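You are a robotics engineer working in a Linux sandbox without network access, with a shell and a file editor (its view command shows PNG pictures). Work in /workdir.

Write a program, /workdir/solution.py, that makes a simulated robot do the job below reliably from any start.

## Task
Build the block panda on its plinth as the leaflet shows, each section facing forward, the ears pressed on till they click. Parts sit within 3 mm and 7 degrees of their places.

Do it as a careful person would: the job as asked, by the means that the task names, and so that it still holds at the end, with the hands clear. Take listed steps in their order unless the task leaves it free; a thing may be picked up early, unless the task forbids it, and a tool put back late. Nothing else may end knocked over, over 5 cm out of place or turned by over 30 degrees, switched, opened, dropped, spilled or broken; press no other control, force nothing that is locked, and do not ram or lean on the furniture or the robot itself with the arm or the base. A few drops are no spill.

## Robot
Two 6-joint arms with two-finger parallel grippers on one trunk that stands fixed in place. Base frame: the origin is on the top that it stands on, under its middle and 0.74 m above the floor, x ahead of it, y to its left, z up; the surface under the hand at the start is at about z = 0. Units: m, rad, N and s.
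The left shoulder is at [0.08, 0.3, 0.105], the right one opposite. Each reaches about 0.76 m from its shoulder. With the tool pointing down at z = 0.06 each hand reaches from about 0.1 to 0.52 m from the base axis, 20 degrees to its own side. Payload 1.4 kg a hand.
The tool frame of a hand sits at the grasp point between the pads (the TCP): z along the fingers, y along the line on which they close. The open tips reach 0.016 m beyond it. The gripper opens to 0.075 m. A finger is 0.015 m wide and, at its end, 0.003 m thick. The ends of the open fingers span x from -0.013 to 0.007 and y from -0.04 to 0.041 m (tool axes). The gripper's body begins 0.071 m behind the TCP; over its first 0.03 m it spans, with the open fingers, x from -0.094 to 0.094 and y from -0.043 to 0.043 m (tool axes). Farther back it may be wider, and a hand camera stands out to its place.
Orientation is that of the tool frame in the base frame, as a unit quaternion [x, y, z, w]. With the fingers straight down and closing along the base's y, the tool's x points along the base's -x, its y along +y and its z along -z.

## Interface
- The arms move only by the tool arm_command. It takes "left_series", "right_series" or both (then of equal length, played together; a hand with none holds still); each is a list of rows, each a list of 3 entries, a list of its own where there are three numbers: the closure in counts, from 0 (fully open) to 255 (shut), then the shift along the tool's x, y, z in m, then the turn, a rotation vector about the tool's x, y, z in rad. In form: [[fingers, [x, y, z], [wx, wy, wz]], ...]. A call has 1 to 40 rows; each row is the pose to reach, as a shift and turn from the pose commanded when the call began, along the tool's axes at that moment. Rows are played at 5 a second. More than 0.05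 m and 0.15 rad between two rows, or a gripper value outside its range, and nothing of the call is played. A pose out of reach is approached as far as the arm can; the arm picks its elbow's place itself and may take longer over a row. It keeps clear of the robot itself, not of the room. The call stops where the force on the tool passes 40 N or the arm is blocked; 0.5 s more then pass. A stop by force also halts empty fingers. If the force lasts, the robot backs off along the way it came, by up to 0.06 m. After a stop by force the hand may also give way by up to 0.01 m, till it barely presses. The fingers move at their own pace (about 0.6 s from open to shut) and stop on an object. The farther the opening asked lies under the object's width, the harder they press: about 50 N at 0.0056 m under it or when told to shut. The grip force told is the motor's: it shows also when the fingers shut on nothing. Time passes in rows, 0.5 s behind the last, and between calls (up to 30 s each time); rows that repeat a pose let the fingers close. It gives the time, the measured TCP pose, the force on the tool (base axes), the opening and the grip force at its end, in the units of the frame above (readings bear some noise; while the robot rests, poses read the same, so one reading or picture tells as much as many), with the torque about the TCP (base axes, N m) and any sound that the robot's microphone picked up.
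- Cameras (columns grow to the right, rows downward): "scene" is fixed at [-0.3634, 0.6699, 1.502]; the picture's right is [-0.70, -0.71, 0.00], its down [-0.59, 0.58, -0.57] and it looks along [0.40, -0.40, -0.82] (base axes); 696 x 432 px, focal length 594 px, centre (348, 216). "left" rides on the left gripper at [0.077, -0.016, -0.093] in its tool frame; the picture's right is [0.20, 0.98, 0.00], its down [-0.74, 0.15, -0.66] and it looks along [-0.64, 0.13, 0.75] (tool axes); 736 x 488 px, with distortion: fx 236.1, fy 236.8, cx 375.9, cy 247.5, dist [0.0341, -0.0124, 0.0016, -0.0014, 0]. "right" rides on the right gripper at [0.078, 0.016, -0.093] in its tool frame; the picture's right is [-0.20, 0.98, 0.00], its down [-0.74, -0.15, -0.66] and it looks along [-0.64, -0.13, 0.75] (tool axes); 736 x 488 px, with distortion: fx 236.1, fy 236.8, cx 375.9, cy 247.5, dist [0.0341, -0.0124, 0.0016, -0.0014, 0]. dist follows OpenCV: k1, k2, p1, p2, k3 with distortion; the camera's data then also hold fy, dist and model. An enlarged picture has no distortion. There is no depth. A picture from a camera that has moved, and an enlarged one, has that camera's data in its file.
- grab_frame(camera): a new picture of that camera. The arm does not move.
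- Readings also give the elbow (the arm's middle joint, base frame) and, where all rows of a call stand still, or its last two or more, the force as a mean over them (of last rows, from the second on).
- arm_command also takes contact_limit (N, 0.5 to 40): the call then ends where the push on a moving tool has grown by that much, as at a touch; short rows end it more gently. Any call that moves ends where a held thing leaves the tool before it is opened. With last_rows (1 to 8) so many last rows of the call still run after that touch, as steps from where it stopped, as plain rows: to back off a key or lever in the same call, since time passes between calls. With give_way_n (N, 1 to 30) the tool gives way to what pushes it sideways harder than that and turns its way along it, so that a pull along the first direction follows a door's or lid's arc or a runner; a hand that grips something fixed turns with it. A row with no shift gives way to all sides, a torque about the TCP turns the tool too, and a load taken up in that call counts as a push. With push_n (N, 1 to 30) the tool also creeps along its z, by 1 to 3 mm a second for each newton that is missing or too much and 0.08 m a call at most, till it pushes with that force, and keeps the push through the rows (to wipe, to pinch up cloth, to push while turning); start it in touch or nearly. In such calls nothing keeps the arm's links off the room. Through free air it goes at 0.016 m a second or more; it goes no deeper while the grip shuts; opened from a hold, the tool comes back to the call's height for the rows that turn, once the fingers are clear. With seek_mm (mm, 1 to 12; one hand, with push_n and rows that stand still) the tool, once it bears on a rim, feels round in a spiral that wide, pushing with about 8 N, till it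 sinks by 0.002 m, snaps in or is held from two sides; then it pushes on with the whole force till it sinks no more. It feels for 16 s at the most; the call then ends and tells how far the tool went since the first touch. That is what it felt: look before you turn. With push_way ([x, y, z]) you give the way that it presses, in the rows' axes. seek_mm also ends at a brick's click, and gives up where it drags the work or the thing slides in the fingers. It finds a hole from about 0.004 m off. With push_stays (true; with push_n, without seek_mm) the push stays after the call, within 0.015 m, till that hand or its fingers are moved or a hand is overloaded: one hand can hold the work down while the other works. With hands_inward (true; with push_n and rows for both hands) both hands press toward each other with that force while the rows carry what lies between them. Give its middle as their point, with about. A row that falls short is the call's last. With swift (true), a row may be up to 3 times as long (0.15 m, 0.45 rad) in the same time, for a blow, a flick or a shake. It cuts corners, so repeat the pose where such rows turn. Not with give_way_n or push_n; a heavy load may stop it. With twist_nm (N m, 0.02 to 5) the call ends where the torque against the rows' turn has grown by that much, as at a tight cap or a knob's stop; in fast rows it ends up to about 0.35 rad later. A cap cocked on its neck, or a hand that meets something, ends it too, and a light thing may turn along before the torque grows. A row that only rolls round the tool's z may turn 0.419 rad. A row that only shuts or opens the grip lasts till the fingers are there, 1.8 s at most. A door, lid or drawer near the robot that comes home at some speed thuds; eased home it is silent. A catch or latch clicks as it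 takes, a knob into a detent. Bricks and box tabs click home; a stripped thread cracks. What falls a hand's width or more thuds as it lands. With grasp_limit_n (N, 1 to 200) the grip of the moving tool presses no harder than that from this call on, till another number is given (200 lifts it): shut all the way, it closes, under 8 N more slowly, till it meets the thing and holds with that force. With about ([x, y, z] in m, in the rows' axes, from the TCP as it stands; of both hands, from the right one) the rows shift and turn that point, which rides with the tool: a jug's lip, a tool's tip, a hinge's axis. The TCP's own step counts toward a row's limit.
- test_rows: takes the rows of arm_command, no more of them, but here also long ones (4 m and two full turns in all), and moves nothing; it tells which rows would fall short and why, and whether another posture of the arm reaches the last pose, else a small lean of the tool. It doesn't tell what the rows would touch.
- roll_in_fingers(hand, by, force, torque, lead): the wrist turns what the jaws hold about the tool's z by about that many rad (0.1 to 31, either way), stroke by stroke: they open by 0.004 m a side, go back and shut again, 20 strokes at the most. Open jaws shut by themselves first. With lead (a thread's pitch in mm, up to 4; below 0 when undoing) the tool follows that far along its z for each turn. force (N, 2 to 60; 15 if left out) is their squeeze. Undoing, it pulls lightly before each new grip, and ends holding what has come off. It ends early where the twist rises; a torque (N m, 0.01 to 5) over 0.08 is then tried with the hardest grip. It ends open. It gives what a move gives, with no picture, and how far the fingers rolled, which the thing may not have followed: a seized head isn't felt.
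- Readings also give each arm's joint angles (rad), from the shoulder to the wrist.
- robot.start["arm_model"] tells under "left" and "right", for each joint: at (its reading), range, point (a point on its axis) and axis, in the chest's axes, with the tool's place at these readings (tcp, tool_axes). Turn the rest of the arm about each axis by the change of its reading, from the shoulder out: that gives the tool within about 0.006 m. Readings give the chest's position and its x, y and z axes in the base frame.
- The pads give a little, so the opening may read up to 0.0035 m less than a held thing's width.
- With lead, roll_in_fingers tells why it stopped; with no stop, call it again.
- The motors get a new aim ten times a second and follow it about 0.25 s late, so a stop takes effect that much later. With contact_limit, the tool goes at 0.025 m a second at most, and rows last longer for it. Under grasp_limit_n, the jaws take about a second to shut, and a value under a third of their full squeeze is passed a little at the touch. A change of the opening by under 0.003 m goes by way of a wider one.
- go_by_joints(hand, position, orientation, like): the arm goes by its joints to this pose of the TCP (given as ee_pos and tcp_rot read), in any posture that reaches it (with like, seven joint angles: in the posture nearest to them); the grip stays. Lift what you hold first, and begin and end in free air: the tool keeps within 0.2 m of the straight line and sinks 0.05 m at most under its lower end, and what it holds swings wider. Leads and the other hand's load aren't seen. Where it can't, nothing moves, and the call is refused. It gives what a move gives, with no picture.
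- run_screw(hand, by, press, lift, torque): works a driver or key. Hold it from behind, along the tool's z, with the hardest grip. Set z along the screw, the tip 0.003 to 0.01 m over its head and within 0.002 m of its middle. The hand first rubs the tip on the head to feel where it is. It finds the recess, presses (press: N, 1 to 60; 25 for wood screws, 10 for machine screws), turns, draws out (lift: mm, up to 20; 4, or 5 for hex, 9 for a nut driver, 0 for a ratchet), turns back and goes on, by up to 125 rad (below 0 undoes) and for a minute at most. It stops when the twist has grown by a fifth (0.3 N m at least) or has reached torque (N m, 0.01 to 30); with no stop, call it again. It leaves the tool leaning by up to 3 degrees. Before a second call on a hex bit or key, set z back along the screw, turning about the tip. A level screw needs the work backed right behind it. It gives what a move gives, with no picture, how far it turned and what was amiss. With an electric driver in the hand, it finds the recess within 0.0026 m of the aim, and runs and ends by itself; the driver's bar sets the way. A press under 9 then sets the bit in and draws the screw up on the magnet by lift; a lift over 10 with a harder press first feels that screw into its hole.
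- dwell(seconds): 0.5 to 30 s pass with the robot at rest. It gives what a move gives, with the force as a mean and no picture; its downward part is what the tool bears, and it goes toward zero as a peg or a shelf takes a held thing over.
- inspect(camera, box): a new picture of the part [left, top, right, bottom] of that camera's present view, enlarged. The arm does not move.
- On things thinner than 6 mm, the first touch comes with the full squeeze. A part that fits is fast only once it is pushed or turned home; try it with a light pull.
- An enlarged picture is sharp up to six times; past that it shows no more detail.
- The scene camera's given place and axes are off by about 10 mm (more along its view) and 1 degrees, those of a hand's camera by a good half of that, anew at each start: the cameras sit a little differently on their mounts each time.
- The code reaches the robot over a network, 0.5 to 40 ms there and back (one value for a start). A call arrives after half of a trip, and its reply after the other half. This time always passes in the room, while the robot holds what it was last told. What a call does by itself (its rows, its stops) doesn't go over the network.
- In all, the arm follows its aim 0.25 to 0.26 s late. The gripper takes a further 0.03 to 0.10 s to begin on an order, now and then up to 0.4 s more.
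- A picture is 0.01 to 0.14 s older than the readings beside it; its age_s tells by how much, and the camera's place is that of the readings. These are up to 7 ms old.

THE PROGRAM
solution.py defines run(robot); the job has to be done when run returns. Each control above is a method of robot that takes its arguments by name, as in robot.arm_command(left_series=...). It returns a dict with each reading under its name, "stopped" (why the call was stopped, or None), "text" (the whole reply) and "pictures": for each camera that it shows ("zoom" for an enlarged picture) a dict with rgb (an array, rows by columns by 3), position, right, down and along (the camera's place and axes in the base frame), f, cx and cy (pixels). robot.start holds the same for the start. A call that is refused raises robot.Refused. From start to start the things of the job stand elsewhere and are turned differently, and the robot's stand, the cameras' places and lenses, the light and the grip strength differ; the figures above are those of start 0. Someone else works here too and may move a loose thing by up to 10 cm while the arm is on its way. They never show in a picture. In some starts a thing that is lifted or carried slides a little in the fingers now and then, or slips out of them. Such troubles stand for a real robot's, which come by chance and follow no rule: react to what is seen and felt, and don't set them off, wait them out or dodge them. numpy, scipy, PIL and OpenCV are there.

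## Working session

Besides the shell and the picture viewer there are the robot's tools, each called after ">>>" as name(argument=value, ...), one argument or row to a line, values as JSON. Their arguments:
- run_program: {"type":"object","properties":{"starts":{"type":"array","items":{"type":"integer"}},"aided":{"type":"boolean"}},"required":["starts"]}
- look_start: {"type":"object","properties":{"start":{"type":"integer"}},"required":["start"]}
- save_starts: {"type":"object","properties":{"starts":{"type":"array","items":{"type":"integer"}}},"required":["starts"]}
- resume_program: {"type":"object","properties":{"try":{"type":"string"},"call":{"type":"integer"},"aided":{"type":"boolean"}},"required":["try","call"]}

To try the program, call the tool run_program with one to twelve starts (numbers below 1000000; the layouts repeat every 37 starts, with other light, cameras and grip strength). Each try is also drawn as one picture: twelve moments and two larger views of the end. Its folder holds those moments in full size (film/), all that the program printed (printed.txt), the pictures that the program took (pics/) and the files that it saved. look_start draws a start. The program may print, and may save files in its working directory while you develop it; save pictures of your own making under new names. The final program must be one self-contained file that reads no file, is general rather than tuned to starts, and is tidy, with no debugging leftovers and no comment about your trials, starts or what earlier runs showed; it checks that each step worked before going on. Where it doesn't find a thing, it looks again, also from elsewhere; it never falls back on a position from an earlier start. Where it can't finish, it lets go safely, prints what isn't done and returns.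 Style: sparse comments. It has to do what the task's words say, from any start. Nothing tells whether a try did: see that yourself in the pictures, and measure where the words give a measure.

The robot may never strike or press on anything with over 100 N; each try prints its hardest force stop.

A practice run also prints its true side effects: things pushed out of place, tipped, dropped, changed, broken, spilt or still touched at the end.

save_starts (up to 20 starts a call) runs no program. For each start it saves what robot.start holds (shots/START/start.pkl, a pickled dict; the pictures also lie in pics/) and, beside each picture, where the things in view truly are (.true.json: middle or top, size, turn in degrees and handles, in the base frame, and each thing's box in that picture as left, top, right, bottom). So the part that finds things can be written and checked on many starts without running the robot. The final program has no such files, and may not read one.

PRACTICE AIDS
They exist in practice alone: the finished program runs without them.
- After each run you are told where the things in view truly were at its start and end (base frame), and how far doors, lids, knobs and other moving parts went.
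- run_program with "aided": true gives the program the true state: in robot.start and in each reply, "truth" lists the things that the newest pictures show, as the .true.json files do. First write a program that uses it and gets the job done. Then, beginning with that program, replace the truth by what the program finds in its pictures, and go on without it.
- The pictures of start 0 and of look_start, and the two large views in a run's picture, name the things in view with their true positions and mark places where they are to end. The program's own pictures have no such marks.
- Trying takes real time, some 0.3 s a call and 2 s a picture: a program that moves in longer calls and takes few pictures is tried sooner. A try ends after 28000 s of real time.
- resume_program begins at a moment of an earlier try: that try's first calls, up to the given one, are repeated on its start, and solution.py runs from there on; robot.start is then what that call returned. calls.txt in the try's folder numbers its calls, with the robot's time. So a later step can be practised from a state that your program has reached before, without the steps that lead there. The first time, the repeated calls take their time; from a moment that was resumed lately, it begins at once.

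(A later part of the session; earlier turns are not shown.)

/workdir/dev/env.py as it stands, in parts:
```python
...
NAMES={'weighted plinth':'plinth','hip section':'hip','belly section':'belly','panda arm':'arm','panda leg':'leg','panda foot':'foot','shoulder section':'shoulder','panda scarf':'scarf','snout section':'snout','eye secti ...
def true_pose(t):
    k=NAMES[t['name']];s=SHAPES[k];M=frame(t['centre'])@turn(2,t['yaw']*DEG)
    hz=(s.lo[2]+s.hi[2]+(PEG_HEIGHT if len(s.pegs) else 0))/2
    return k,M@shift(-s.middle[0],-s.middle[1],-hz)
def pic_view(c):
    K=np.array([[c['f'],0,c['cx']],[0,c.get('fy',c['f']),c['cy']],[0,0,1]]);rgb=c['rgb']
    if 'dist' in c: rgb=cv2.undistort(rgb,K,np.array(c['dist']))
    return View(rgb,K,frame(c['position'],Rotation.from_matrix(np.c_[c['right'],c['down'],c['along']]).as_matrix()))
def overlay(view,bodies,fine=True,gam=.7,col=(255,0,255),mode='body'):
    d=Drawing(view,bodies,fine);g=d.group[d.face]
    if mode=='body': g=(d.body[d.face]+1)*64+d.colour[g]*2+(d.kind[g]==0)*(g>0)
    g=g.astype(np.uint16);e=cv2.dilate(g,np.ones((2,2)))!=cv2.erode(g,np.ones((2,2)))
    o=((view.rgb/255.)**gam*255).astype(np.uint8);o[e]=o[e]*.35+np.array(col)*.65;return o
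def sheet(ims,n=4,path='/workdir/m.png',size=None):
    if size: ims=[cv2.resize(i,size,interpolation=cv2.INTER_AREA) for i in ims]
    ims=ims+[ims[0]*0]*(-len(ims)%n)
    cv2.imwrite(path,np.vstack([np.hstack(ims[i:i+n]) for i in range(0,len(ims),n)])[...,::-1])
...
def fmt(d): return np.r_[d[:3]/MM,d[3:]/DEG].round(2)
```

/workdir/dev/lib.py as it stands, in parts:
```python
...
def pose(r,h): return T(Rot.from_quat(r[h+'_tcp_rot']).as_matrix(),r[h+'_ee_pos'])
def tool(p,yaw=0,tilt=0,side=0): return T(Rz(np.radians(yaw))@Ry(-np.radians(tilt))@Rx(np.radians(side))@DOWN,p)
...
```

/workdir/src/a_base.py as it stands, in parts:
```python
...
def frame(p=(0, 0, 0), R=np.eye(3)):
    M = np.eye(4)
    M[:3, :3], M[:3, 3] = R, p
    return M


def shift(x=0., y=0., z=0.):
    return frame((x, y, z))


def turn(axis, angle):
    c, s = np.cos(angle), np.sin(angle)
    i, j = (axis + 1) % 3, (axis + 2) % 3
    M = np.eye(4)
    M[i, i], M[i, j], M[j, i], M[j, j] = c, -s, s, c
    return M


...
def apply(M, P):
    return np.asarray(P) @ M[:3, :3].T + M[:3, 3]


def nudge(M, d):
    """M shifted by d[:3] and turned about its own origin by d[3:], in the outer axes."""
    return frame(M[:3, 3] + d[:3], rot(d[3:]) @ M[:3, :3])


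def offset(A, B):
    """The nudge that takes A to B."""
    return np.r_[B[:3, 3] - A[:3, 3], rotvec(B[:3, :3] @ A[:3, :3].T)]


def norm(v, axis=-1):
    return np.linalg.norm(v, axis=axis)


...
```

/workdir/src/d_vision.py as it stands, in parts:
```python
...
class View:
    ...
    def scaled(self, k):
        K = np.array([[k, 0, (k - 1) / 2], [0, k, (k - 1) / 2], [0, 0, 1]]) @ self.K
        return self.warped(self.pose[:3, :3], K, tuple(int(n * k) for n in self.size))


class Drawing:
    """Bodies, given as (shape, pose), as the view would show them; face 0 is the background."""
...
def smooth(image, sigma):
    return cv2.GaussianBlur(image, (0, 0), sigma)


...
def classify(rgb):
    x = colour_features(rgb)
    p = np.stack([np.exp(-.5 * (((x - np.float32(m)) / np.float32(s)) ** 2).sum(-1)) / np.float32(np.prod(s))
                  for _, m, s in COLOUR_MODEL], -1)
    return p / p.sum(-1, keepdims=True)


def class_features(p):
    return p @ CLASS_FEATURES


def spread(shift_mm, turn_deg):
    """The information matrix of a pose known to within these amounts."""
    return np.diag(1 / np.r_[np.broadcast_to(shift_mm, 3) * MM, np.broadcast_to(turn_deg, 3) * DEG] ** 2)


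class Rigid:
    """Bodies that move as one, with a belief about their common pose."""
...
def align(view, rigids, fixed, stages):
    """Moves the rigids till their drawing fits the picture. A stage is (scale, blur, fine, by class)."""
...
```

>>> run_program(
  starts=[3,5,6,14,15,16],
  aided=true,
)

```text
start 3: the program ran to its end; ended at 137 s after 136 calls; force stops 0; side effects: none; picture: runs/006_start3/film.png
truly, at the start (base frame, m): weighted plinth middle [0.397, 0.202, 0.022], turned -3.0 degrees; hip section middle [0.13, 0.445, 0.017], turned 143.0 degrees; belly section middle [0.378, 0.072, 0.029], turned 20.0 degrees; panda arm middle [0.345, 0.415, 0.036], turned -90.0 degrees; panda leg middle [0.39, 0.341, 0.023], turned -117.0 degrees; panda arm middle [0.384, -0.212, 0.027], turned 79.0 degrees; panda leg middle [0.093, 0.02, 0.014], turned 31.0 degrees; panda foot middle [0.354, -0.007, 0.021], turned 66.0 degrees; shoulder section middle [0.384, 0.526, 0.026], turned 114.0 degrees; panda scarf middle [0.226, 0.152, 0.023], turned -94.0 degrees; snout section middle [0.275, 0.655, 0.017], turned 22.0 degrees; eye section middle [0.417, -0.103, 0.026], turned -90.0 degrees; head top middle [0.345, -0.11, 0.023], turned -90.0 degrees; panda ear middle [0.305, 0.46, 0.021], turned -102.0 degrees; panda ear middle [0.149, 0.209, 0.012], turned -106.0 degrees; green project board middle [0.345, 0.205, 0.007], turned -90.0 degrees
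truly, at the end (base frame, m): weighted plinth middle [0.397, 0.202, 0.022], turned -3.0 degrees; hip section middle [0.13, 0.445, 0.017], turned 143.0 degrees; belly section middle [0.378, 0.072, 0.029], turned 20.0 degrees; panda arm middle [0.345, 0.415, 0.036], turned -90.0 degrees; panda leg middle [0.39, 0.341, 0.023], turned -117.0 degrees; panda foot middle [0.154, 0.301, 0.012], turned -177.0 degrees; panda arm middle [0.384, -0.212, 0.027], turned 79.0 degrees; panda leg middle [0.093, 0.02, 0.014], turned 31.0 degrees; panda foot middle [0.354, -0.007, 0.021], turned 66.0 degrees; shoulder section middle [0.384, 0.526, 0.026], turned 114.0 degrees; panda scarf middle [0.226, 0.152, 0.023], turned -94.0 degrees; snout section middle [0.275, 0.655, 0.017], turned 22.0 degrees; eye section middle [0.417, -0.103, 0.026], turned -90.0 degrees; head top middle [0.345, -0.11, 0.023], turned -90.0 degrees; panda ear middle [0.305, 0.46, 0.021], turned -102.0 degrees; panda ear middle [0.149, 0.209, 0.012], turned -106.0 degrees

start 5: the program ran to its end; ended at 131 s after 136 calls; force stops 0; side effects: none; picture: runs/006_start5/film.png
truly, at the start (base frame, m): weighted plinth middle [0.365, -0.095, 0.022], turned -90.0 degrees; hip section middle [0.392, 0.109, 0.026], turned 77.0 degrees; belly section middle [0.231, -0.115, 0.029], turned -48.0 degrees; panda arm middle [0.095, 0.18, 0.027], turned -98.0 degrees; panda leg middle [0.315, 0.051, 0.023], turned 59.0 degrees; panda arm middle [0.471, -0.24, 0.036], turned -90.0 degrees; panda leg middle [0.402, -0.253, 0.023], turned -52.0 degrees; panda foot middle [0.596, -0.33, 0.012], turned -4.0 degrees; shoulder section middle [0.453, 0.195, 0.026], turned -90.0 degrees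; panda scarf middle [0.264, -0.258, 0.023], turned 102.0 degrees; snout section middle [0.281, 0.198, 0.026], turned -110.0 degrees; eye section middle [0.466, -0.37, 0.026], turned 94.0 degrees; head top middle [0.27, -0.418, 0.023], turned -5.0 degrees; panda ear middle [0.526, 0.255, 0.012], turned -114.0 degrees; panda ear middle [0.133, -0.122, 0.012], turned -33.0 degrees; green project board middle [0.345, -0.095, 0.007], turned -90.0 degrees
truly, at the end (base frame, m): weighted plinth middle [0.365, -0.095, 0.022], turned -90.0 degrees; hip section middle [0.392, 0.109, 0.026], turned 77.0 degrees; belly section middle [0.231, -0.115, 0.029], turned -48.0 degrees; panda leg middle [0.315, 0.051, 0.023], turned 59.0 degrees; panda foot middle [0.584, 0.205, 0.012], turned -121.0 degrees; panda arm middle [0.471, -0.24, 0.036], turned -90.0 degrees; panda leg middle [0.402, -0.253, 0.023], turned -52.0 degrees; panda foot middle [0.596, -0.33, 0.012], turned -4.0 degrees; shoulder section middle [0.453, 0.195, 0.026], turned -90.0 degrees; panda scarf middle [0.264, -0.258, 0.023], turned 102.0 degrees; snout section middle [0.281, 0.198, 0.026], turned -110.0 degrees; eye section middle [0.466, -0.37, 0.026], turned 94.0 degrees; head top middle [0.27, -0.418, 0.023], turned -5.0 degrees; panda ear middle [0.526, 0.255, 0.012], turned -114.0 degrees; panda ear middle [0.133, -0.122, 0.012], turned -33.0 degrees; red t-shirt middle [0.315, 0.599, 0.024], its own corners (two of the hem, then the upper outer ends) [[0.345, 0.606, 0.001], [0.323, 0.618, 0.001], [0.266, 0.575, 0.001], [0.331, 0.679, 0.007]], the middle of its top edge [0.316, 0.538, 0.01], 23% lying open

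start 6: the program ran to its end; ended at 133 s after 136 calls; force stops 0; side effects: none; picture: runs/006_start6/film.png
truly, at the start (base frame, m): weighted plinth middle [0.402, 0.01, 0.022], turned -98.0 degrees; hip section middle [0.278, 0.049, 0.026], turned 96.0 degrees; belly section middle [0.44, -0.17, 0.029], turned -90.0 degrees; panda arm middle [0.348, 0.32, 0.036], turned -55.0 degrees; panda leg middle [0.371, 0.243, 0.023], turned -121.0 degrees; panda arm middle [0.378, -0.139, 0.036], turned 151.0 degrees; panda leg middle [0.227, -0.055, 0.023], turned -65.0 degrees; panda foot middle [0.107, -0.039, 0.012], turned 121.0 degrees; shoulder section middle [0.453, 0.295, 0.026], turned -90.0 degrees; panda scarf middle [0.584, -0.295, 0.014], turned -102.0 degrees; snout section middle [0.148, 0.166, 0.017], turned 102.0 degrees; eye section middle [0.445, -0.31, 0.026], turned -90.0 degrees; head top middle [0.345, -0.31, 0.023], turned -90.0 degrees; panda ear middle [0.223, 0.096, 0.021], turned 10.0 degrees; panda ear middle [0.253, -0.241, 0.021], turned -67.0 degrees; green project board middle [0.345, 0.005, 0.007], turned -90.0 degrees
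truly, at the end (base frame, m): weighted plinth middle [0.402, 0.01, 0.022], turned -98.0 degrees; hip section middle [0.278, 0.049, 0.026], turned 96.0 degrees; belly section middle [0.44, -0.17, 0.029], turned -90.0 degrees; panda arm middle [0.348, 0.32, 0.036], turned -55.0 degrees; panda leg middle [0.371, 0.243, 0.023], turned -121.0 degrees; panda foot middle [0.26, 0.266, 0.021], turned 8.0 degrees; panda arm middle [0.378, -0.139, 0.036], turned 151.0 degrees; panda leg middle [0.227, -0.055, 0.023], turned -65.0 degrees; panda foot middle [0.107, -0.039, 0.012], turned 121.0 degrees; shoulder section middle [0.453, 0.295, 0.026], turned -90.0 degrees; panda scarf middle [0.584, -0.295, 0.014], turned -102.0 degrees; snout section middle [0.148, 0.166, 0.017], turned 102.0 degrees; eye section middle [0.445, -0.31, 0.026], turned -90.0 degrees; head top middle [0.345, -0.31, 0.023], turned -90.0 degrees; panda ear middle [0.223, 0.096, 0.021], turned 10.0 degrees; panda ear middle [0.253, -0.241, 0.021], turned -67.0 degrees

start 14: the program ran to its end; ended at 133 s after 136 calls; force stops 0; side effects: none; picture: runs/006_start14/film.png
truly, at the start (base frame, m): weighted plinth middle [0.365, 0.005, 0.022], turned -90.0 degrees; hip section middle [0.284, 0.268, 0.026], turned 122.0 degrees; belly section middle [0.452, -0.193, 0.029], turned 104.0 degrees; panda arm middle [0.466, 0.177, 0.036], turned -18.0 degrees; panda leg middle [0.386, 0.141, 0.023], turned 99.0 degrees; panda foot middle [0.35, 0.314, 0.021], turned 80.0 degrees; panda arm middle [0.221, -0.148, 0.036], turned -177.0 degrees; panda leg middle [0.228, -0.065, 0.023], turned 74.0 degrees; shoulder section middle [0.453, 0.295, 0.026], turned -90.0 degrees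; panda scarf middle [0.291, -0.267, 0.023], turned 62.0 degrees; snout section middle [0.537, 0.277, 0.017], turned 91.0 degrees; eye section middle [0.409, -0.295, 0.026], turned -16.0 degrees; head top middle [0.545, -0.339, 0.014], turned -67.0 degrees; panda ear middle [0.209, 0.361, 0.021], turned 94.0 degrees; panda ear middle [0.152, -0.161, 0.012], turned 121.0 degrees; green project board middle [0.345, 0.005, 0.007], turned -90.0 degrees
truly, at the end (base frame, m): weighted plinth middle [0.365, 0.005, 0.022], turned -90.0 degrees; hip section middle [0.284, 0.268, 0.026], turned 122.0 degrees; belly section middle [0.452, -0.193, 0.029], turned 104.0 degrees; panda arm middle [0.466, 0.177, 0.036], turned -18.0 degrees; panda leg middle [0.386, 0.141, 0.023], turned 99.0 degrees; panda foot middle [0.35, 0.314, 0.021], turned 80.0 degrees; panda arm middle [0.221, -0.148, 0.036], turned -177.0 degrees; panda leg middle [0.228, -0.065, 0.023], turned 74.0 degrees; panda foot middle [0.22, -0.235, 0.021], turned 166.0 degrees; shoulder section middle [0.453, 0.295, 0.026], turned -90.0 degrees; panda scarf middle [0.291, -0.267, 0.023], turned 62.0 degrees; snout section middle [0.537, 0.277, 0.017], turned 91.0 degrees; eye section middle [0.409, -0.295, 0.026], turned -16.0 degrees; head top middle [0.545, -0.339, 0.014], turned -67.0 degrees; panda ear middle [0.209, 0.361, 0.021], turned 94.0 degrees; red t-shirt middle [0.315, 0.699, 0.024], its own corners (two of the hem, then the upper outer ends) [[0.345, 0.706, 0.001], [0.323, 0.718, 0.001], [0.266, 0.675, 0.001], [0.331, 0.779, 0.007]], the middle of its top edge [0.316, 0.638, 0.01], 23% lying open

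start 15: the program ran to its end; ended at 130 s after 136 calls; force stops 0; side effects: none; picture: runs/006_start15/film.png
truly, at the start (base frame, m): weighted plinth middle [0.386, -0.007, 0.022], turned 165.0 degrees; hip section middle [0.131, 0.029, 0.017], turned 13.0 degrees; belly section middle [0.44, -0.27, 0.029], turned -90.0 degrees; panda leg middle [0.458, 0.203, 0.023], turned -118.0 degrees; panda foot middle [0.437, 0.265, 0.021], turned 123.0 degrees; panda arm middle [0.265, -0.232, 0.036], turned -15.0 degrees; panda leg middle [0.336, -0.212, 0.023], turned 168.0 degrees; panda foot middle [0.212, -0.04, 0.021], turned -9.0 degrees; shoulder section middle [0.537, 0.248, 0.017], turned 98.0 degrees; panda scarf middle [0.245, -0.41, 0.023], turned -90.0 degrees; snout section middle [0.335, 0.192, 0.026], turned 90.0 degrees; eye section middle [0.445, -0.41, 0.026], turned -90.0 degrees; head top middle [0.352, -0.379, 0.023], turned 3.0 degrees; panda ear middle [0.185, 0.333, 0.012], turned 128.0 degrees; panda ear middle [0.391, -0.167, 0.021], turned -160.0 degrees; green project board middle [0.345, -0.095, 0.007], turned -90.0 degrees
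truly, at the end (base frame, m): weighted plinth middle [0.386, -0.007, 0.022], turned 165.0 degrees; hip section middle [0.131, 0.029, 0.017], turned 13.0 degrees; belly section middle [0.44, -0.27, 0.029], turned -90.0 degrees; panda arm middle [0.239, 0.118, 0.036], turned -91.0 degrees; panda leg middle [0.458, 0.203, 0.023], turned -118.0 degrees; panda foot middle [0.437, 0.265, 0.021], turned 123.0 degrees; panda arm middle [0.265, -0.232, 0.036], turned -15.0 degrees; panda leg middle [0.336, -0.212, 0.023], turned 168.0 degrees; panda foot middle [0.212, -0.04, 0.021], turned -9.0 degrees; shoulder section middle [0.537, 0.248, 0.017], turned 98.0 degrees; panda scarf middle [0.245, -0.41, 0.023], turned -90.0 degrees; snout section middle [0.335, 0.192, 0.026], turned 90.0 degrees; eye section middle [0.445, -0.41, 0.026], turned -90.0 degrees; head top middle [0.352, -0.379, 0.023], turned 3.0 degrees; panda ear middle [0.185, 0.333, 0.012], turned 128.0 degrees; panda ear middle [0.391, -0.167, 0.021], turned -160.0 degrees

start 16: the program ran to its end; ended at 129 s after 136 calls; force stops 0; side effects: none; picture: runs/006_start16/film.png
truly, at the start (base frame, m): weighted plinth middle [0.365, 0.205, 0.022], turned -90.0 degrees; hip section middle [0.251, 0.444, 0.026], turned 99.0 degrees; belly section middle [0.548, -0.068, 0.02], turned 109.0 degrees; panda arm middle [0.12, 0.51, 0.027], turned -64.0 degrees; panda leg middle [0.416, 0.383, 0.023], turned -138.0 degrees; panda foot middle [0.313, 0.338, 0.021], turned -124.0 degrees; panda arm middle [0.22, 0.15, 0.036], turned -81.0 degrees; panda leg middle [0.399, 0.057, 0.023], turned 89.0 degrees; panda foot middle [0.135, 0.211, 0.012], turned 178.0 degrees; shoulder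 section middle [0.426, 0.499, 0.026], turned 92.0 degrees; snout section middle [0.333, 0.555, 0.026], turned -157.0 degrees; eye section middle [0.445, -0.11, 0.026], turned -90.0 degrees; head top middle [0.4, -0.009, 0.023], turned -13.0 degrees; panda ear middle [0.204, 0.62, 0.012], turned -162.0 degrees; panda ear middle [0.334, 0.058, 0.021], turned 40.0 degrees; green project board middle [0.345, 0.205, 0.007], turned -90.0 degrees
truly, at the end (base frame, m): weighted plinth middle [0.365, 0.205, 0.022], turned -90.0 degrees; hip section middle [0.251, 0.444, 0.026], turned 99.0 degrees; belly section middle [0.548, -0.068, 0.02], turned 109.0 degrees; panda arm middle [0.12, 0.51, 0.027], turned -64.0 degrees; panda leg middle [0.416, 0.383, 0.023], turned -138.0 degrees; panda foot middle [0.313, 0.338, 0.021], turned -124.0 degrees; panda arm middle [0.22, 0.15, 0.036], turned -81.0 degrees; panda leg middle [0.399, 0.057, 0.023], turned 89.0 degrees; panda foot middle [0.135, 0.211, 0.012], turned 178.0 degrees; shoulder section middle [0.426, 0.499, 0.026], turned 92.0 degrees; panda scarf middle [0.275, -0.117, 0.023], turned -86.0 degrees; snout section middle [0.333, 0.555, 0.026], turned -157.0 degrees; eye section middle [0.445, -0.11, 0.026], turned -90.0 degrees; head top middle [0.4, -0.009, 0.023], turned -13.0 degrees; panda ear middle [0.204, 0.62, 0.012], turned -162.0 degrees; panda ear middle [0.334, 0.058, 0.021], turned 40.0 degrees
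```

```bash
cd /workdir; cat > dev/t4.py <<'E'
exec(open('/workdir/dev/env.py').read())
def scene_of(D):
    L={}
    for t in D['truth']+[t for v in D['views'] for t in v['truth']]:
        if t['name'] in NAMES or 'board' in t['name']: L[(t['name'],tuple(np.round(t['centre'][:2],2)))]=t
    return [(SHAPES[k],M) for k,M in (true_pose(t) for t in L.values() if t['name'] in NAMES)],[t for t in L.values() if 'board' in t['name']][0]
if __name__=='__main__':
  for st in map(int,sys.argv[1:]):
    D=pickle.load(open(f'/workdir/runs/006_start{st}/views.pkl','rb'));bodies,board=scene_of(D);ims=[];res=[]
    for v in D['views']:
        view=pic_view(v['pic']);cv2.fillPoly(view.valid,[np.array([[280,175],[470,175],[700,350],[700,488],[40,488],[40,350]])],0)
        best=None;C=view.pose
        s=view.scaled(.5);F=class_features(classify(s.rgb))*s.valid[...,None]
        for roll in (-4,0,4):
          s.pose=C@turn(2,roll*DEG)
          d=Drawing(s,bodies,False);t=CLASS_FEATURES[d.colour][d.group][d.face]*s.valid[...,None]
          r=cv2.matchTemplate(cv2.copyMakeBorder(F,20,20,20,20,0),smooth(t,1.5),cv2.TM_CCORR)
          u=np.array(cv2.minMaxLoc(r)[3])-20
          if best is None or r.max()>best[0]: best=(r.max(),s.pose@turn(1,-u[0]/118/1.5)@turn(0,u[1]/118/1.3))
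        view.pose=best[1]
        piv=frame(C[:3,3])
        r=Rigid(piv,[(b,inv(piv)@M) for b,M in bodies],spread(10,4))
        align(view,[r],[],[(.5,4,False,True),(.5,3,False,True),(.5,2,False,True),(.5,2,False,True),(1,2,False,True),(1,1.5,False,False),(1,1,True,False),(1,.7,True,False),(1,.7,True,False)])
        view.pose=piv@inv(r.pose)@view.pose
        sig=np.sqrt(np.diag(np.linalg.inv(r.seen+r.belief)))
        res.append((view.pose,sig));print(st,v['h'],fmt(offset(C,view.pose)),fmt(sig)[:3].max(),np.array(v['r'][v['h']+'_joint angles']).round(1))
        ims.append(overlay(view,bodies,False))
    pickle.dump(res,open(f'/workdir/dev/cam{st}.pkl','wb'))
    sheet(ims[::4],3,f'/workdir/m{st}.png',size=(552,366))
E
(python3 dev/t4.py 3 5 6 > dev/o1.txt &  python3 dev/t4.py 14 15 16 > dev/o2.txt; wait); head -44 dev/o2.txt | awk 'NR%2'
```

```text
14 left [-5.11 -0.02 -4.66  1.38  0.16  0.62] 0.68 [0.3 0.1 0.  1.3 1.4 1.6 0.9]
14 left [ 1.65  3.23 -6.13  0.77 -0.15  1.33] 0.12 [ 0.2 -0.2  0.   2.   0.7  1.  -0.5]
14 left [-0.72  4.66 -1.89  0.49  0.12  0.59] 0.43 [-0.3  0.   0.   1.5  1.4  1.3 -0.7]
14 left [ 1.17  3.92 -3.82  0.22  0.13  1.05] 0.17 [-0.2  0.   0.   1.8  0.8  1.  -0.9]
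14 left [-1.37  3.68 -5.96  1.53 -0.69  1.21] 0.19 [ 0.5 -0.   0.   1.6  1.   1.5  0.2]
14 left [-3.04  2.43 -5.23  2.26 -0.99  0.67] 0.21 [0.7 0.2 0.  1.4 1.3 1.5 0.7]
14 left [ 4.59  2.54 -1.25  1.61 -1.52  0.5 ] 0.24 [ 0.9  0.6  0.   1.1  1.3  1.6 -0.5]
14 left [-7.65  8.73 -5.77  1.43 -1.89 -0.59] 0.33 [0.6 0.1 0.  1.7 1.2 1.7 0.4]
14 left [ 3.64  4.17 -1.53  1.36 -1.5   0.76] 0.4 [ 0.8  0.3  0.   1.4  1.1  1.5 -0.5]
14 left [ 3.61  4.46 -1.81  1.23 -0.76  0.94] 0.19 [ 0.6 -0.1  0.   1.9  0.8  1.5 -0.5]
14 left [ 2.69  3.97 -5.18  1.26 -0.99  1.32] 0.13 [ 0.8 -0.   0.   2.   0.3  1.3 -0.4]
14 right [ 6.5   2.43 -2.23 -0.49  2.21 -0.42] 0.17 [-0.2  0.   0.   1.6  1.1  1.2 -0.9]
14 right [ 6.16 -3.39 -8.25 -2.05  2.08  0.06] 0.2 [0.4 0.4 0.  1.5 1.2 1.1 1. ]
14 right [ 6.52 -4.06 -2.54 -1.71  2.37 -0.56] 0.26 [ 0.2 -0.1  0.   1.7  1.2  1.5  0.1]
14 right [ 3.98  6.17 -6.41 -0.97  2.08 -1.39] 0.39 [ 0.1 -0.4  0.   2.2  1.   0.7 -1.2]
14 right [10.87 -2.38 -3.83 -2.88  1.49 -0.97] 0.54 [ 0.6 -0.3  0.   1.7  0.9  1.2 -0.2]
14 right [ 7.64  2.72 -5.15 -2.59 -0.46  0.13] 0.21 [ 1.1  0.5  0.   1.3  1.5  1.6 -1.6]
14 right [ -4.37 -10.07  -1.15   0.74   1.48   1.23] 0.76 [0.5 0.3 0.  1.5 1.1 1.6 1.8]
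14 right [  8.52 -11.42  -2.45  -3.06   0.84  -0.41] 0.16 [0.9 0.1 0.  1.8 0.7 2.1 0.3]
14 right [ 6.94  1.29 -2.01 -2.61  0.67 -0.26] 0.19 [ 0.7  0.4  0.   1.5  1.2  0.8 -1.3]
14 right [ 6.77  1.43 -2.57 -1.46  1.77 -0.33] 0.14 [ 0.2  0.   0.   1.7  1.1  1.1 -0.9]
14 right [ 7.16  2.92 -2.53 -1.07  2.04 -0.5 ] 0.16 [ 0.   0.   0.   1.6  1.2  1.2 -1.2]
```

View /workdir/m14.png

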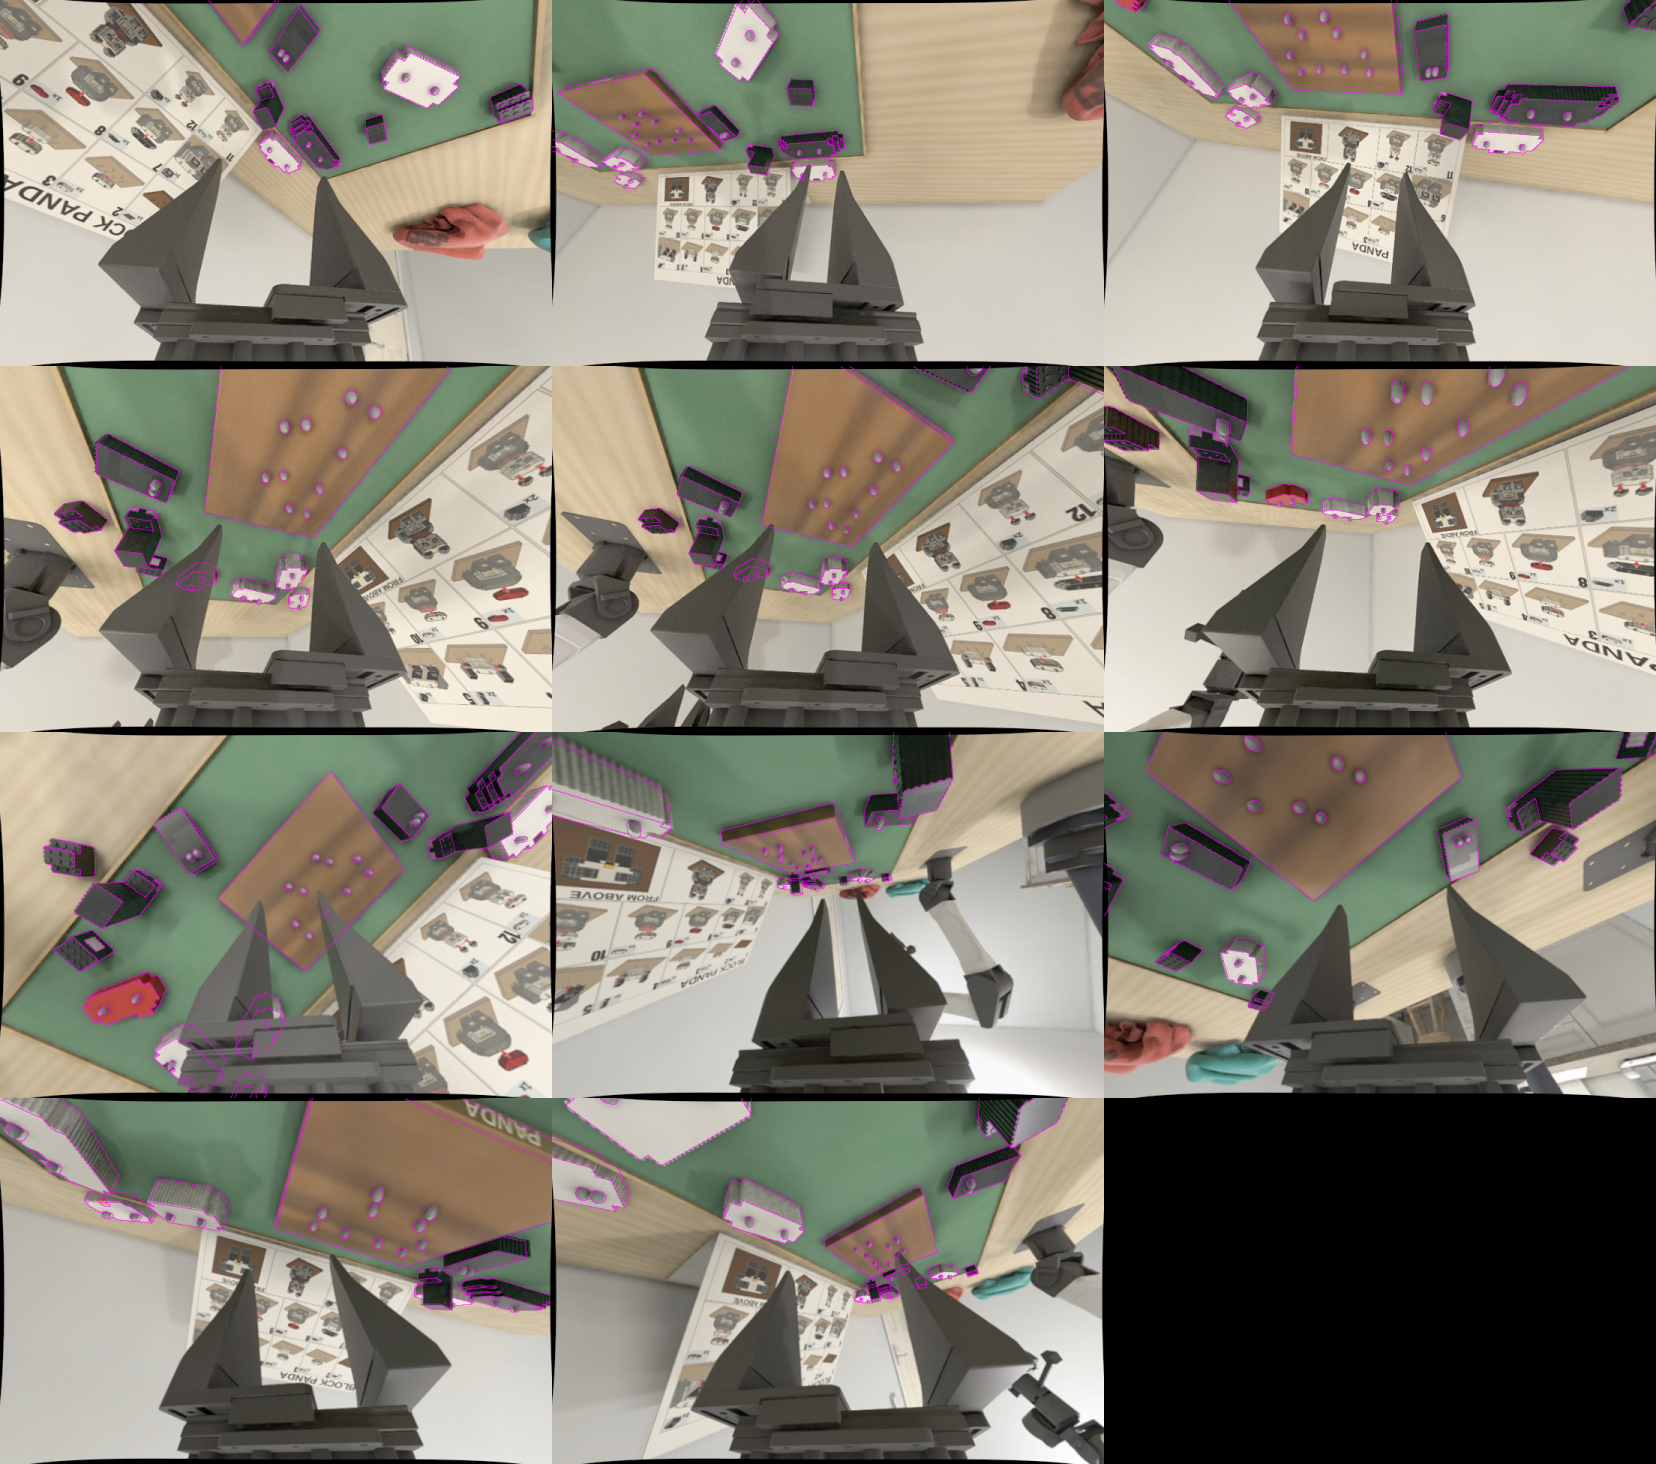

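```bash
cd /workdir; cat > src/c_arm.py <<'E'
# ---------------------------------------------------------------- the arms

HANDS = ('left', 'right')
SIDE = {'left': 1, 'right': -1}
DOWN = np.diag([-1., 1, -1, 1])
JOINT_LOW = np.array([-2.583, -1.536, .035, -1.536, .035, -2.059])
JOINT_HIGH = np.array([3.019, 2.059, 3.054, 1.536, 3.107, 2.059])
UPPER_ARM, FOREARM, WRIST, TOOL, CRANK = .264, (.245, .06), .0735, .1668, .044


def links(hand, q):
    """The frames of the six links, then that of the tool."""
    s = SIDE[hand]
    steps = [shift(.06, .3 * s) @ turn(2, -s * q[0]), shift(.02, 0, .105) @ turn(1, q[1]),
             shift(z=UPPER_ARM) @ turn(1, q[2] - np.pi / 2), shift(FOREARM[0], 0, FOREARM[1]) @ turn(1, q[3] - np.pi / 2),
             shift(z=-WRIST) @ turn(0, s * (q[4] - np.pi / 2)), turn(2, s * q[5]), shift(-CRANK, 0, -TOOL) @ DOWN]
    return list(itertools.accumulate(steps, np.matmul))


def joints_for(hand, M):
    """Joint angles for one tool pose or an array of them; NaN where it is too far."""
    s = SIDE[hand]
    x, z = M[..., :3, 0], M[..., :3, 2]
    w = M[..., :3, 3] - CRANK * x - TOOL * z - [.06, .3 * s, 0]
    pan = np.arctan2(w[..., 1], w[..., 0])
    c, n = np.cos(pan), np.sin(pan)
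    (zr, zs), (xr, xs) = [(v[..., 0] * c + v[..., 1] * n, v[..., 1] * c - v[..., 0] * n) for v in (z, x)]
    pitch, yaw = np.arctan2(-zr, -z[..., 2]), np.arcsin(np.clip(zs, -1, 1))
    u = np.hypot(w[..., 0], w[..., 1]) + WRIST * np.sin(pitch) - .02
    v = w[..., 2] + WRIST * np.cos(pitch) - .105
    d = np.hypot(u, v)
    cos = (UPPER_ARM ** 2 + d * d - norm(FOREARM) ** 2) / (2 * UPPER_ARM * d)
    lean = np.arctan2(u, v) - np.arccos(np.where(d < UPPER_ARM + norm(FOREARM), np.clip(cos, -1, 1), np.nan))
    dip = np.arctan2(FOREARM[1], FOREARM[0]) - np.arctan2(v - UPPER_ARM * np.cos(lean), u - UPPER_ARM * np.sin(lean))
    ahead, up = xr * np.cos(pitch) - x[..., 2] * np.sin(pitch), xr * np.sin(pitch) + x[..., 2] * np.cos(pitch)
    roll = np.arctan2(-xs * np.cos(yaw) - up * np.sin(yaw), -ahead)
    return np.stack([-s * pan, lean, dip - lean + np.pi / 2, pitch - dip + np.pi / 2, np.pi / 2 + s * yaw, s * roll], -1)
E
cat > dev/t5.py <<'E'
exec(open('/workdir/dev/env.py').read())
from scipy.optimize import least_squares
def tcp(r,h): return frame(r[h+'_ee_pos'],Rotation.from_quat(r[h+'_tcp_rot']).as_matrix())
AX=[(2,-1),(1,0),(1,0),(1,0),(0,1),(2,1)]
def grav(h,q):
    L=links(h,q);s=SIDE[h]
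    m=[0,1.4,1.0,.45,.4,.7];com=[[0,0,0],[0,0,.13],[.12,0,.055],[0,0,-.05],[0,0,-.02],[-.012,0,-.07]]
    c=[apply(L[i],com[i]) for i in range(6)]
    return np.array([sum(np.cross(c[k]-L[j][:3,3],[0,0,-9.81*m[k]]) for k in range(j,6))@L[j][:3,AX[j][0]]*(s*AX[j][1] if AX[j][1] else 1) for j in range(6)])
data={}
for st in (3,5,6,14,15,16):
    D=pickle.load(open(f'/workdir/runs/006_start{st}/views.pkl','rb'));cam=pickle.load(open(f'/workdir/dev/cam{st}.pkl','rb'))
    for h in HANDS:
        L=[]
        for v,(C,sig) in zip(D['views'],cam):
            if v['h']!=h: continue
            q=np.delete(v['r'][h+'_joint angles'],2);M=tcp(v['r'],h);G=pic_view(v['pic']).pose
            L.append(dict(q=q,mount=inv(links(h,q)[-1])@G,C=C,sig=sig,g=grav(h,q),cmd=v['cmd'],M=M,v=v))
        for a,b in zip(L,L[1:]): b['dir']=np.sign(b['q']-a['q'])
        L[0]['dir']=np.zeros(6)
        data[st,h]=L
def model(h,x,d,mount,mode):
    q=d['q']+x[:6]
    if mode>=1: q=q+x[12:18]*d['g']/[1,5,5,1,.5,.1]
    if mode>=2: q=q+x[18:24]*np.tanh(d['g']/.03)
    if mode>=3: q=q+x[24:30]*d['dir']
    return links(h,q)[-1]@nudge(mount,x[6:12])
if __name__=='__main__':
  for (st,h),L in data.items():
    mount=L[0]['mount'];print(st,h,'mount sd',np.std([fmt(offset(mount,d['mount'])) for d in L],0).round(2),'track',np.std([fmt(offset(d['cmd'],d['M'])) for d in L],0).round(2))
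    L=[d for d in L if d['sig'][:3].max()<.6*MM]
    for mode in (0,3):
        def res(x): return np.concatenate([fmt2(offset(model(h,x,d,mount,mode),d['C'])) for d in L]+[x/np.r_[[.03]*6,[.006]*3,[.01]*3,[.02]*18]*.5])
        fmt2=lambda d:np.r_[d[:3]/MM,d[3:]/DEG*4]
        r=least_squares(res,np.zeros(30),loss='soft_l1');e=r.fun[:-30].reshape(-1,6)/[1,1,1,4,4,4]
        print('  ',mode,len(L),(np.median(abs(e),0)*1.48).round(2),'off',(r.x[:6]/DEG).round(1),'mnt',fmt(r.x[6:12]).round(1), *([('g',(r.x[13:18]/DEG).round(1).tolist(),(r.x[19:24]/DEG).round(1).tolist(),(r.x[24:]/DEG).round(1).tolist())] if mode else []))
E
python3 dev/t5.py
```

```text
3 left mount sd [1.09 1.   0.4  0.04 0.04 0.04] track [0.24 0.43 0.35 0.12 0.12 0.16]
   0 18 [1.82 1.73 2.44 0.34 0.37 0.18] off [-1.2  2.1 -3.4  4.7 -1.6 -1.3] mnt [-1.4  3.4  1.8  0.6 -0.1  0.1]
   3 18 [1.39 1.87 1.77 0.26 0.28 0.18] off [-1.3  1.4 -2.6  4.3 -1.6 -1.4] mnt [-1.8  3.4  0.2  0.5 -0.1  0.1] ('g', [0.0, 0.6, -0.3, -0.7, -0.0], [0.6, -1.0, 0.3, -0.0, 0.2], [-0.0, -0.1, 0.1, -0.0, -0.0, -0.0])
3 right mount sd [0.36 0.26 0.28 0.05 0.04 0.04] track [0.45 0.34 0.39 0.08 0.16 0.15]
   0 19 [1.37 2.2  1.98 0.39 0.16 0.12] off [-1.4  1.6 -1.4  2.9 -1.9 -1. ] mnt [ 1.3 -0.9  1.4 -0.2 -0.1 -0.1]
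   3 19 [1.12 1.81 1.73 0.27 0.21 0.16] off [-1.3  1.4 -1.5  1.8 -1.9 -1. ] mnt [ 0.8 -1.   0.8 -0.1 -0.2 -0.1] ('g', [-0.3, 0.8, 0.3, -0.7, -0.1], [0.6, -0.6, 0.9, 0.2, -0.3], [-0.0, -0.1, 0.0, 0.0, -0.2, 0.1])
5 left mount sd [0.5  0.85 0.34 0.07 0.07 0.04] track [0.34 0.47 0.27 0.11 0.13 0.19]
   0 21 [2.14 4.25 1.54 0.8  0.49 0.19] off [ 2.3 -2.2  2.  -3.   2.7  2.1] mnt [-5.9 -5.   5.1 -0.3  0.3 -0.1]
   3 21 [1.67 4.36 1.09 0.54 0.2  0.37] off [ 2.  -2.   1.7 -3.5  2.7  1.9] mnt [-5.4 -5.5  6.2 -0.2  0.4 -0.1] ('g', [0.5, -0.5, 0.3, -0.4, -0.1], [-0.8, 0.7, 0.5, -0.0, -0.2], [0.3, -0.0, -0.2, -0.2, 0.1, -0.2])
5 right mount sd [0.33 0.26 0.26 0.06 0.05 0.05] track [0.41 0.31 0.31 0.1  0.16 0.14]
   0 20 [1.47 1.38 1.15 0.31 0.23 0.21] off [-0.2  1.1 -1.5  2.2  0.4 -3.7] mnt [-3.6 -4.9  0.5 -0.2  0.5 -0.2]
   3 20 [0.97 1.45 1.01 0.35 0.15 0.16] off [-0.1  0.9 -1.7  2.   0.5 -3.7] mnt [-3.8 -5.   0.8 -0.2  0.4 -0.2] ('g', [-0.2, 0.9, 0.2, -0.4, -0.0], [0.4, -0.7, 0.1, 0.1, -0.0], [-0.1, 0.0, 0.0, 0.1, -0.1, 0.0])
6 left mount sd [0.87 0.78 0.49 0.05 0.04 0.04] track [0.38 0.41 0.4  0.16 0.13 0.12]
   0 18 [1.43 0.59 0.77 0.27 0.18 0.14] off [ 1.2 -0.4  0.2 -0.3  2.7 -0.9] mnt [-1.2  1.2  1.8 -0.8  0.1  0.1]
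   3 18 [1.17 0.55 0.73 0.21 0.15 0.15] off [ 1.2 -0.5 -0.9 -0.2  2.8 -0.8] mnt [-1.3  1.5  1.8 -0.8  0.1  0.1] ('g', [0.3, 1.4, -0.1, -0.2, -0.1], [-0.2, -0.4, -0.0, 0.0, 0.0], [-0.0, -0.0, 0.0, 0.1, -0.1, -0.0])
6 right mount sd [0.33 0.28 0.28 0.04 0.04 0.05] track [0.35 0.27 0.36 0.16 0.1  0.09]
   0 20 [2.56 1.87 1.96 0.47 0.26 0.12] off [-1.1  0.5  0.2  1.2 -1.7 -0.8] mnt [-5.  -7.6  7.1  0.4 -0.8  0. ]
   3 20 [1.59 1.8  1.14 0.6  0.21 0.18] off [-1.1  0.6  0.3  0.6 -1.4 -0.7] mnt [-5.4 -7.3  5.8  0.4 -0.5  0. ] ('g', [-0.4, -0.0, 0.5, -1.0, 0.1], [0.3, 0.2, 0.1, -0.1, 0.0], [-0.0, 0.0, -0.0, 0.1, -0.3, -0.0])
14 left mount sd [0.52 0.75 0.38 0.04 0.05 0.05] track [0.29 0.45 0.28 0.18 0.13 0.16]
   0 21 [0.52 0.72 0.74 0.56 0.16 0.12] off [0.3 0.2 0.3 0.2 1.4 0.3] mnt [ 4.   3.5  1.2 -0.7 -0.6 -0.1]
   3 21 [0.26 0.57 0.8  0.41 0.17 0.16] off [ 0.4 -0.  -0.  -0.4  1.5  0.3] mnt [ 4.2  3.9  0.2 -0.7 -0.3 -0.1] ('g', [0.1, 0.5, 0.1, -1.2, -0.1], [-0.0, -0.0, 0.1, -0.1, -0.3], [-0.0, 0.0, -0.0, 0.0, -0.2, -0.1])
14 right mount sd [0.34 0.29 0.29 0.04 0.04 0.05] track [0.38 0.39 0.47 0.18 0.18 0.16]
   0 20 [1.38 2.58 2.14 0.4  0.19 0.16] off [-0.6  1.8 -2.1  2.9  0.9 -0.7] mnt [-2.6 -4.2  7.2  0.3  0.3 -0. ]
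   3 20 [0.94 2.36 1.4  0.42 0.16 0.22] off [-0.6  1.5 -1.7  2.8  0.9 -0.6] mnt [-2.8 -4.2  6.4  0.4  0.2 -0. ] ('g', [-0.3, 0.4, 0.2, -0.1, -0.8], [0.6, -0.7, -0.2, -0.3, 0.3], [-0.1, -0.0, 0.0, -0.0, -0.1, -0.0])
15 left mount sd [0.53 0.9  0.44 0.07 0.04 0.06] track [0.26 0.33 0.29 0.14 0.13 0.08]
   0 19 [1.24 1.88 2.32 0.45 0.27 0.25] off [-1.2  1.2 -1.   2.8 -0.9 -1. ] mnt [ 3.1  2.8  0.8  0.1 -0.   0. ]
   3 19 [1.14 1.35 2.21 0.39 0.29 0.22] off [-1.2  1.  -1.5  2.6 -0.8 -1. ] mnt [3.4 2.7 0.8 0.2 0.1 0. ] ('g', [-0.2, 1.0, -0.4, -1.1, -0.6], [0.4, -0.6, 0.4, 0.2, -0.1], [0.0, -0.1, -0.1, -0.2, -0.1, -0.2])
15 right mount sd [0.3  0.28 0.21 0.05 0.05 0.06] track [0.31 0.33 0.36 0.12 0.14 0.13]
   0 20 [1.46 5.07 2.46 0.65 0.21 0.25] off [ 0.2  2.9 -2.4  4.1  1.5 -0.1] mnt [-1.  -0.2 -2.8  0.3 -0.1 -0. ]
   3 20 [1.19 3.44 1.04 0.48 0.21 0.21] off [-0.1  2.9 -4.5  3.1  1.8 -0.3] mnt [-0.3  1.1 -2.2  0.1 -0.1 -0. ] ('g', [-0.8, 2.9, -0.1, -0.9, 0.8], [1.1, -1.4, 1.1, -0.1, 0.0], [-0.3, 0.0, 0.0, 0.2, -0.2, -0.2])
16 left mount sd [0.88 0.95 0.37 0.07 0.05 0.04] track [0.31 0.36 0.38 0.13 0.13 0.14]
   0 14 [1.06 1.08 0.99 0.36 0.31 0.16] off [-0.   1.2 -1.5  2.3  0.5 -0.7] mnt [-6.1 -0.1  6.9 -0.2  0.1  0.1]
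   3 14 [1.2  0.96 1.1  0.34 0.24 0.11] off [-0.   0.8 -2.1  2.2  0.6 -0.6] mnt [-6.2 -0.2  7.9 -0.2  0.   0.1] ('g', [0.1, 1.2, 0.3, 0.2, 0.3], [0.3, -0.9, 0.2, 0.0, -0.2], [0.0, -0.1, -0.0, 0.0, -0.1, 0.1])
16 right mount sd [0.22 0.2  0.21 0.05 0.04 0.05] track [0.45 0.3  0.43 0.17 0.17 0.15]
   0 22 [0.84 2.18 1.77 0.35 0.14 0.22] off [-0.9  1.7 -1.2  2.3 -0.3 -2.8] mnt [-0.2  5.6 -2.7  0.2 -0.2 -0.4]
   3 22 [0.9  1.95 1.13 0.31 0.22 0.14] off [-1.   1.5 -1.9  1.8 -0.3 -2.9] mnt [-0.7  5.8 -2.4  0.2 -0.2 -0.4] ('g', [-0.4, 1.3, -0.3, -0.0, -0.3], [0.7, -0.8, 0.7, -0.1, -0.1], [-0.1, -0.0, -0.0, -0.1, -0.1, -0.0])
```

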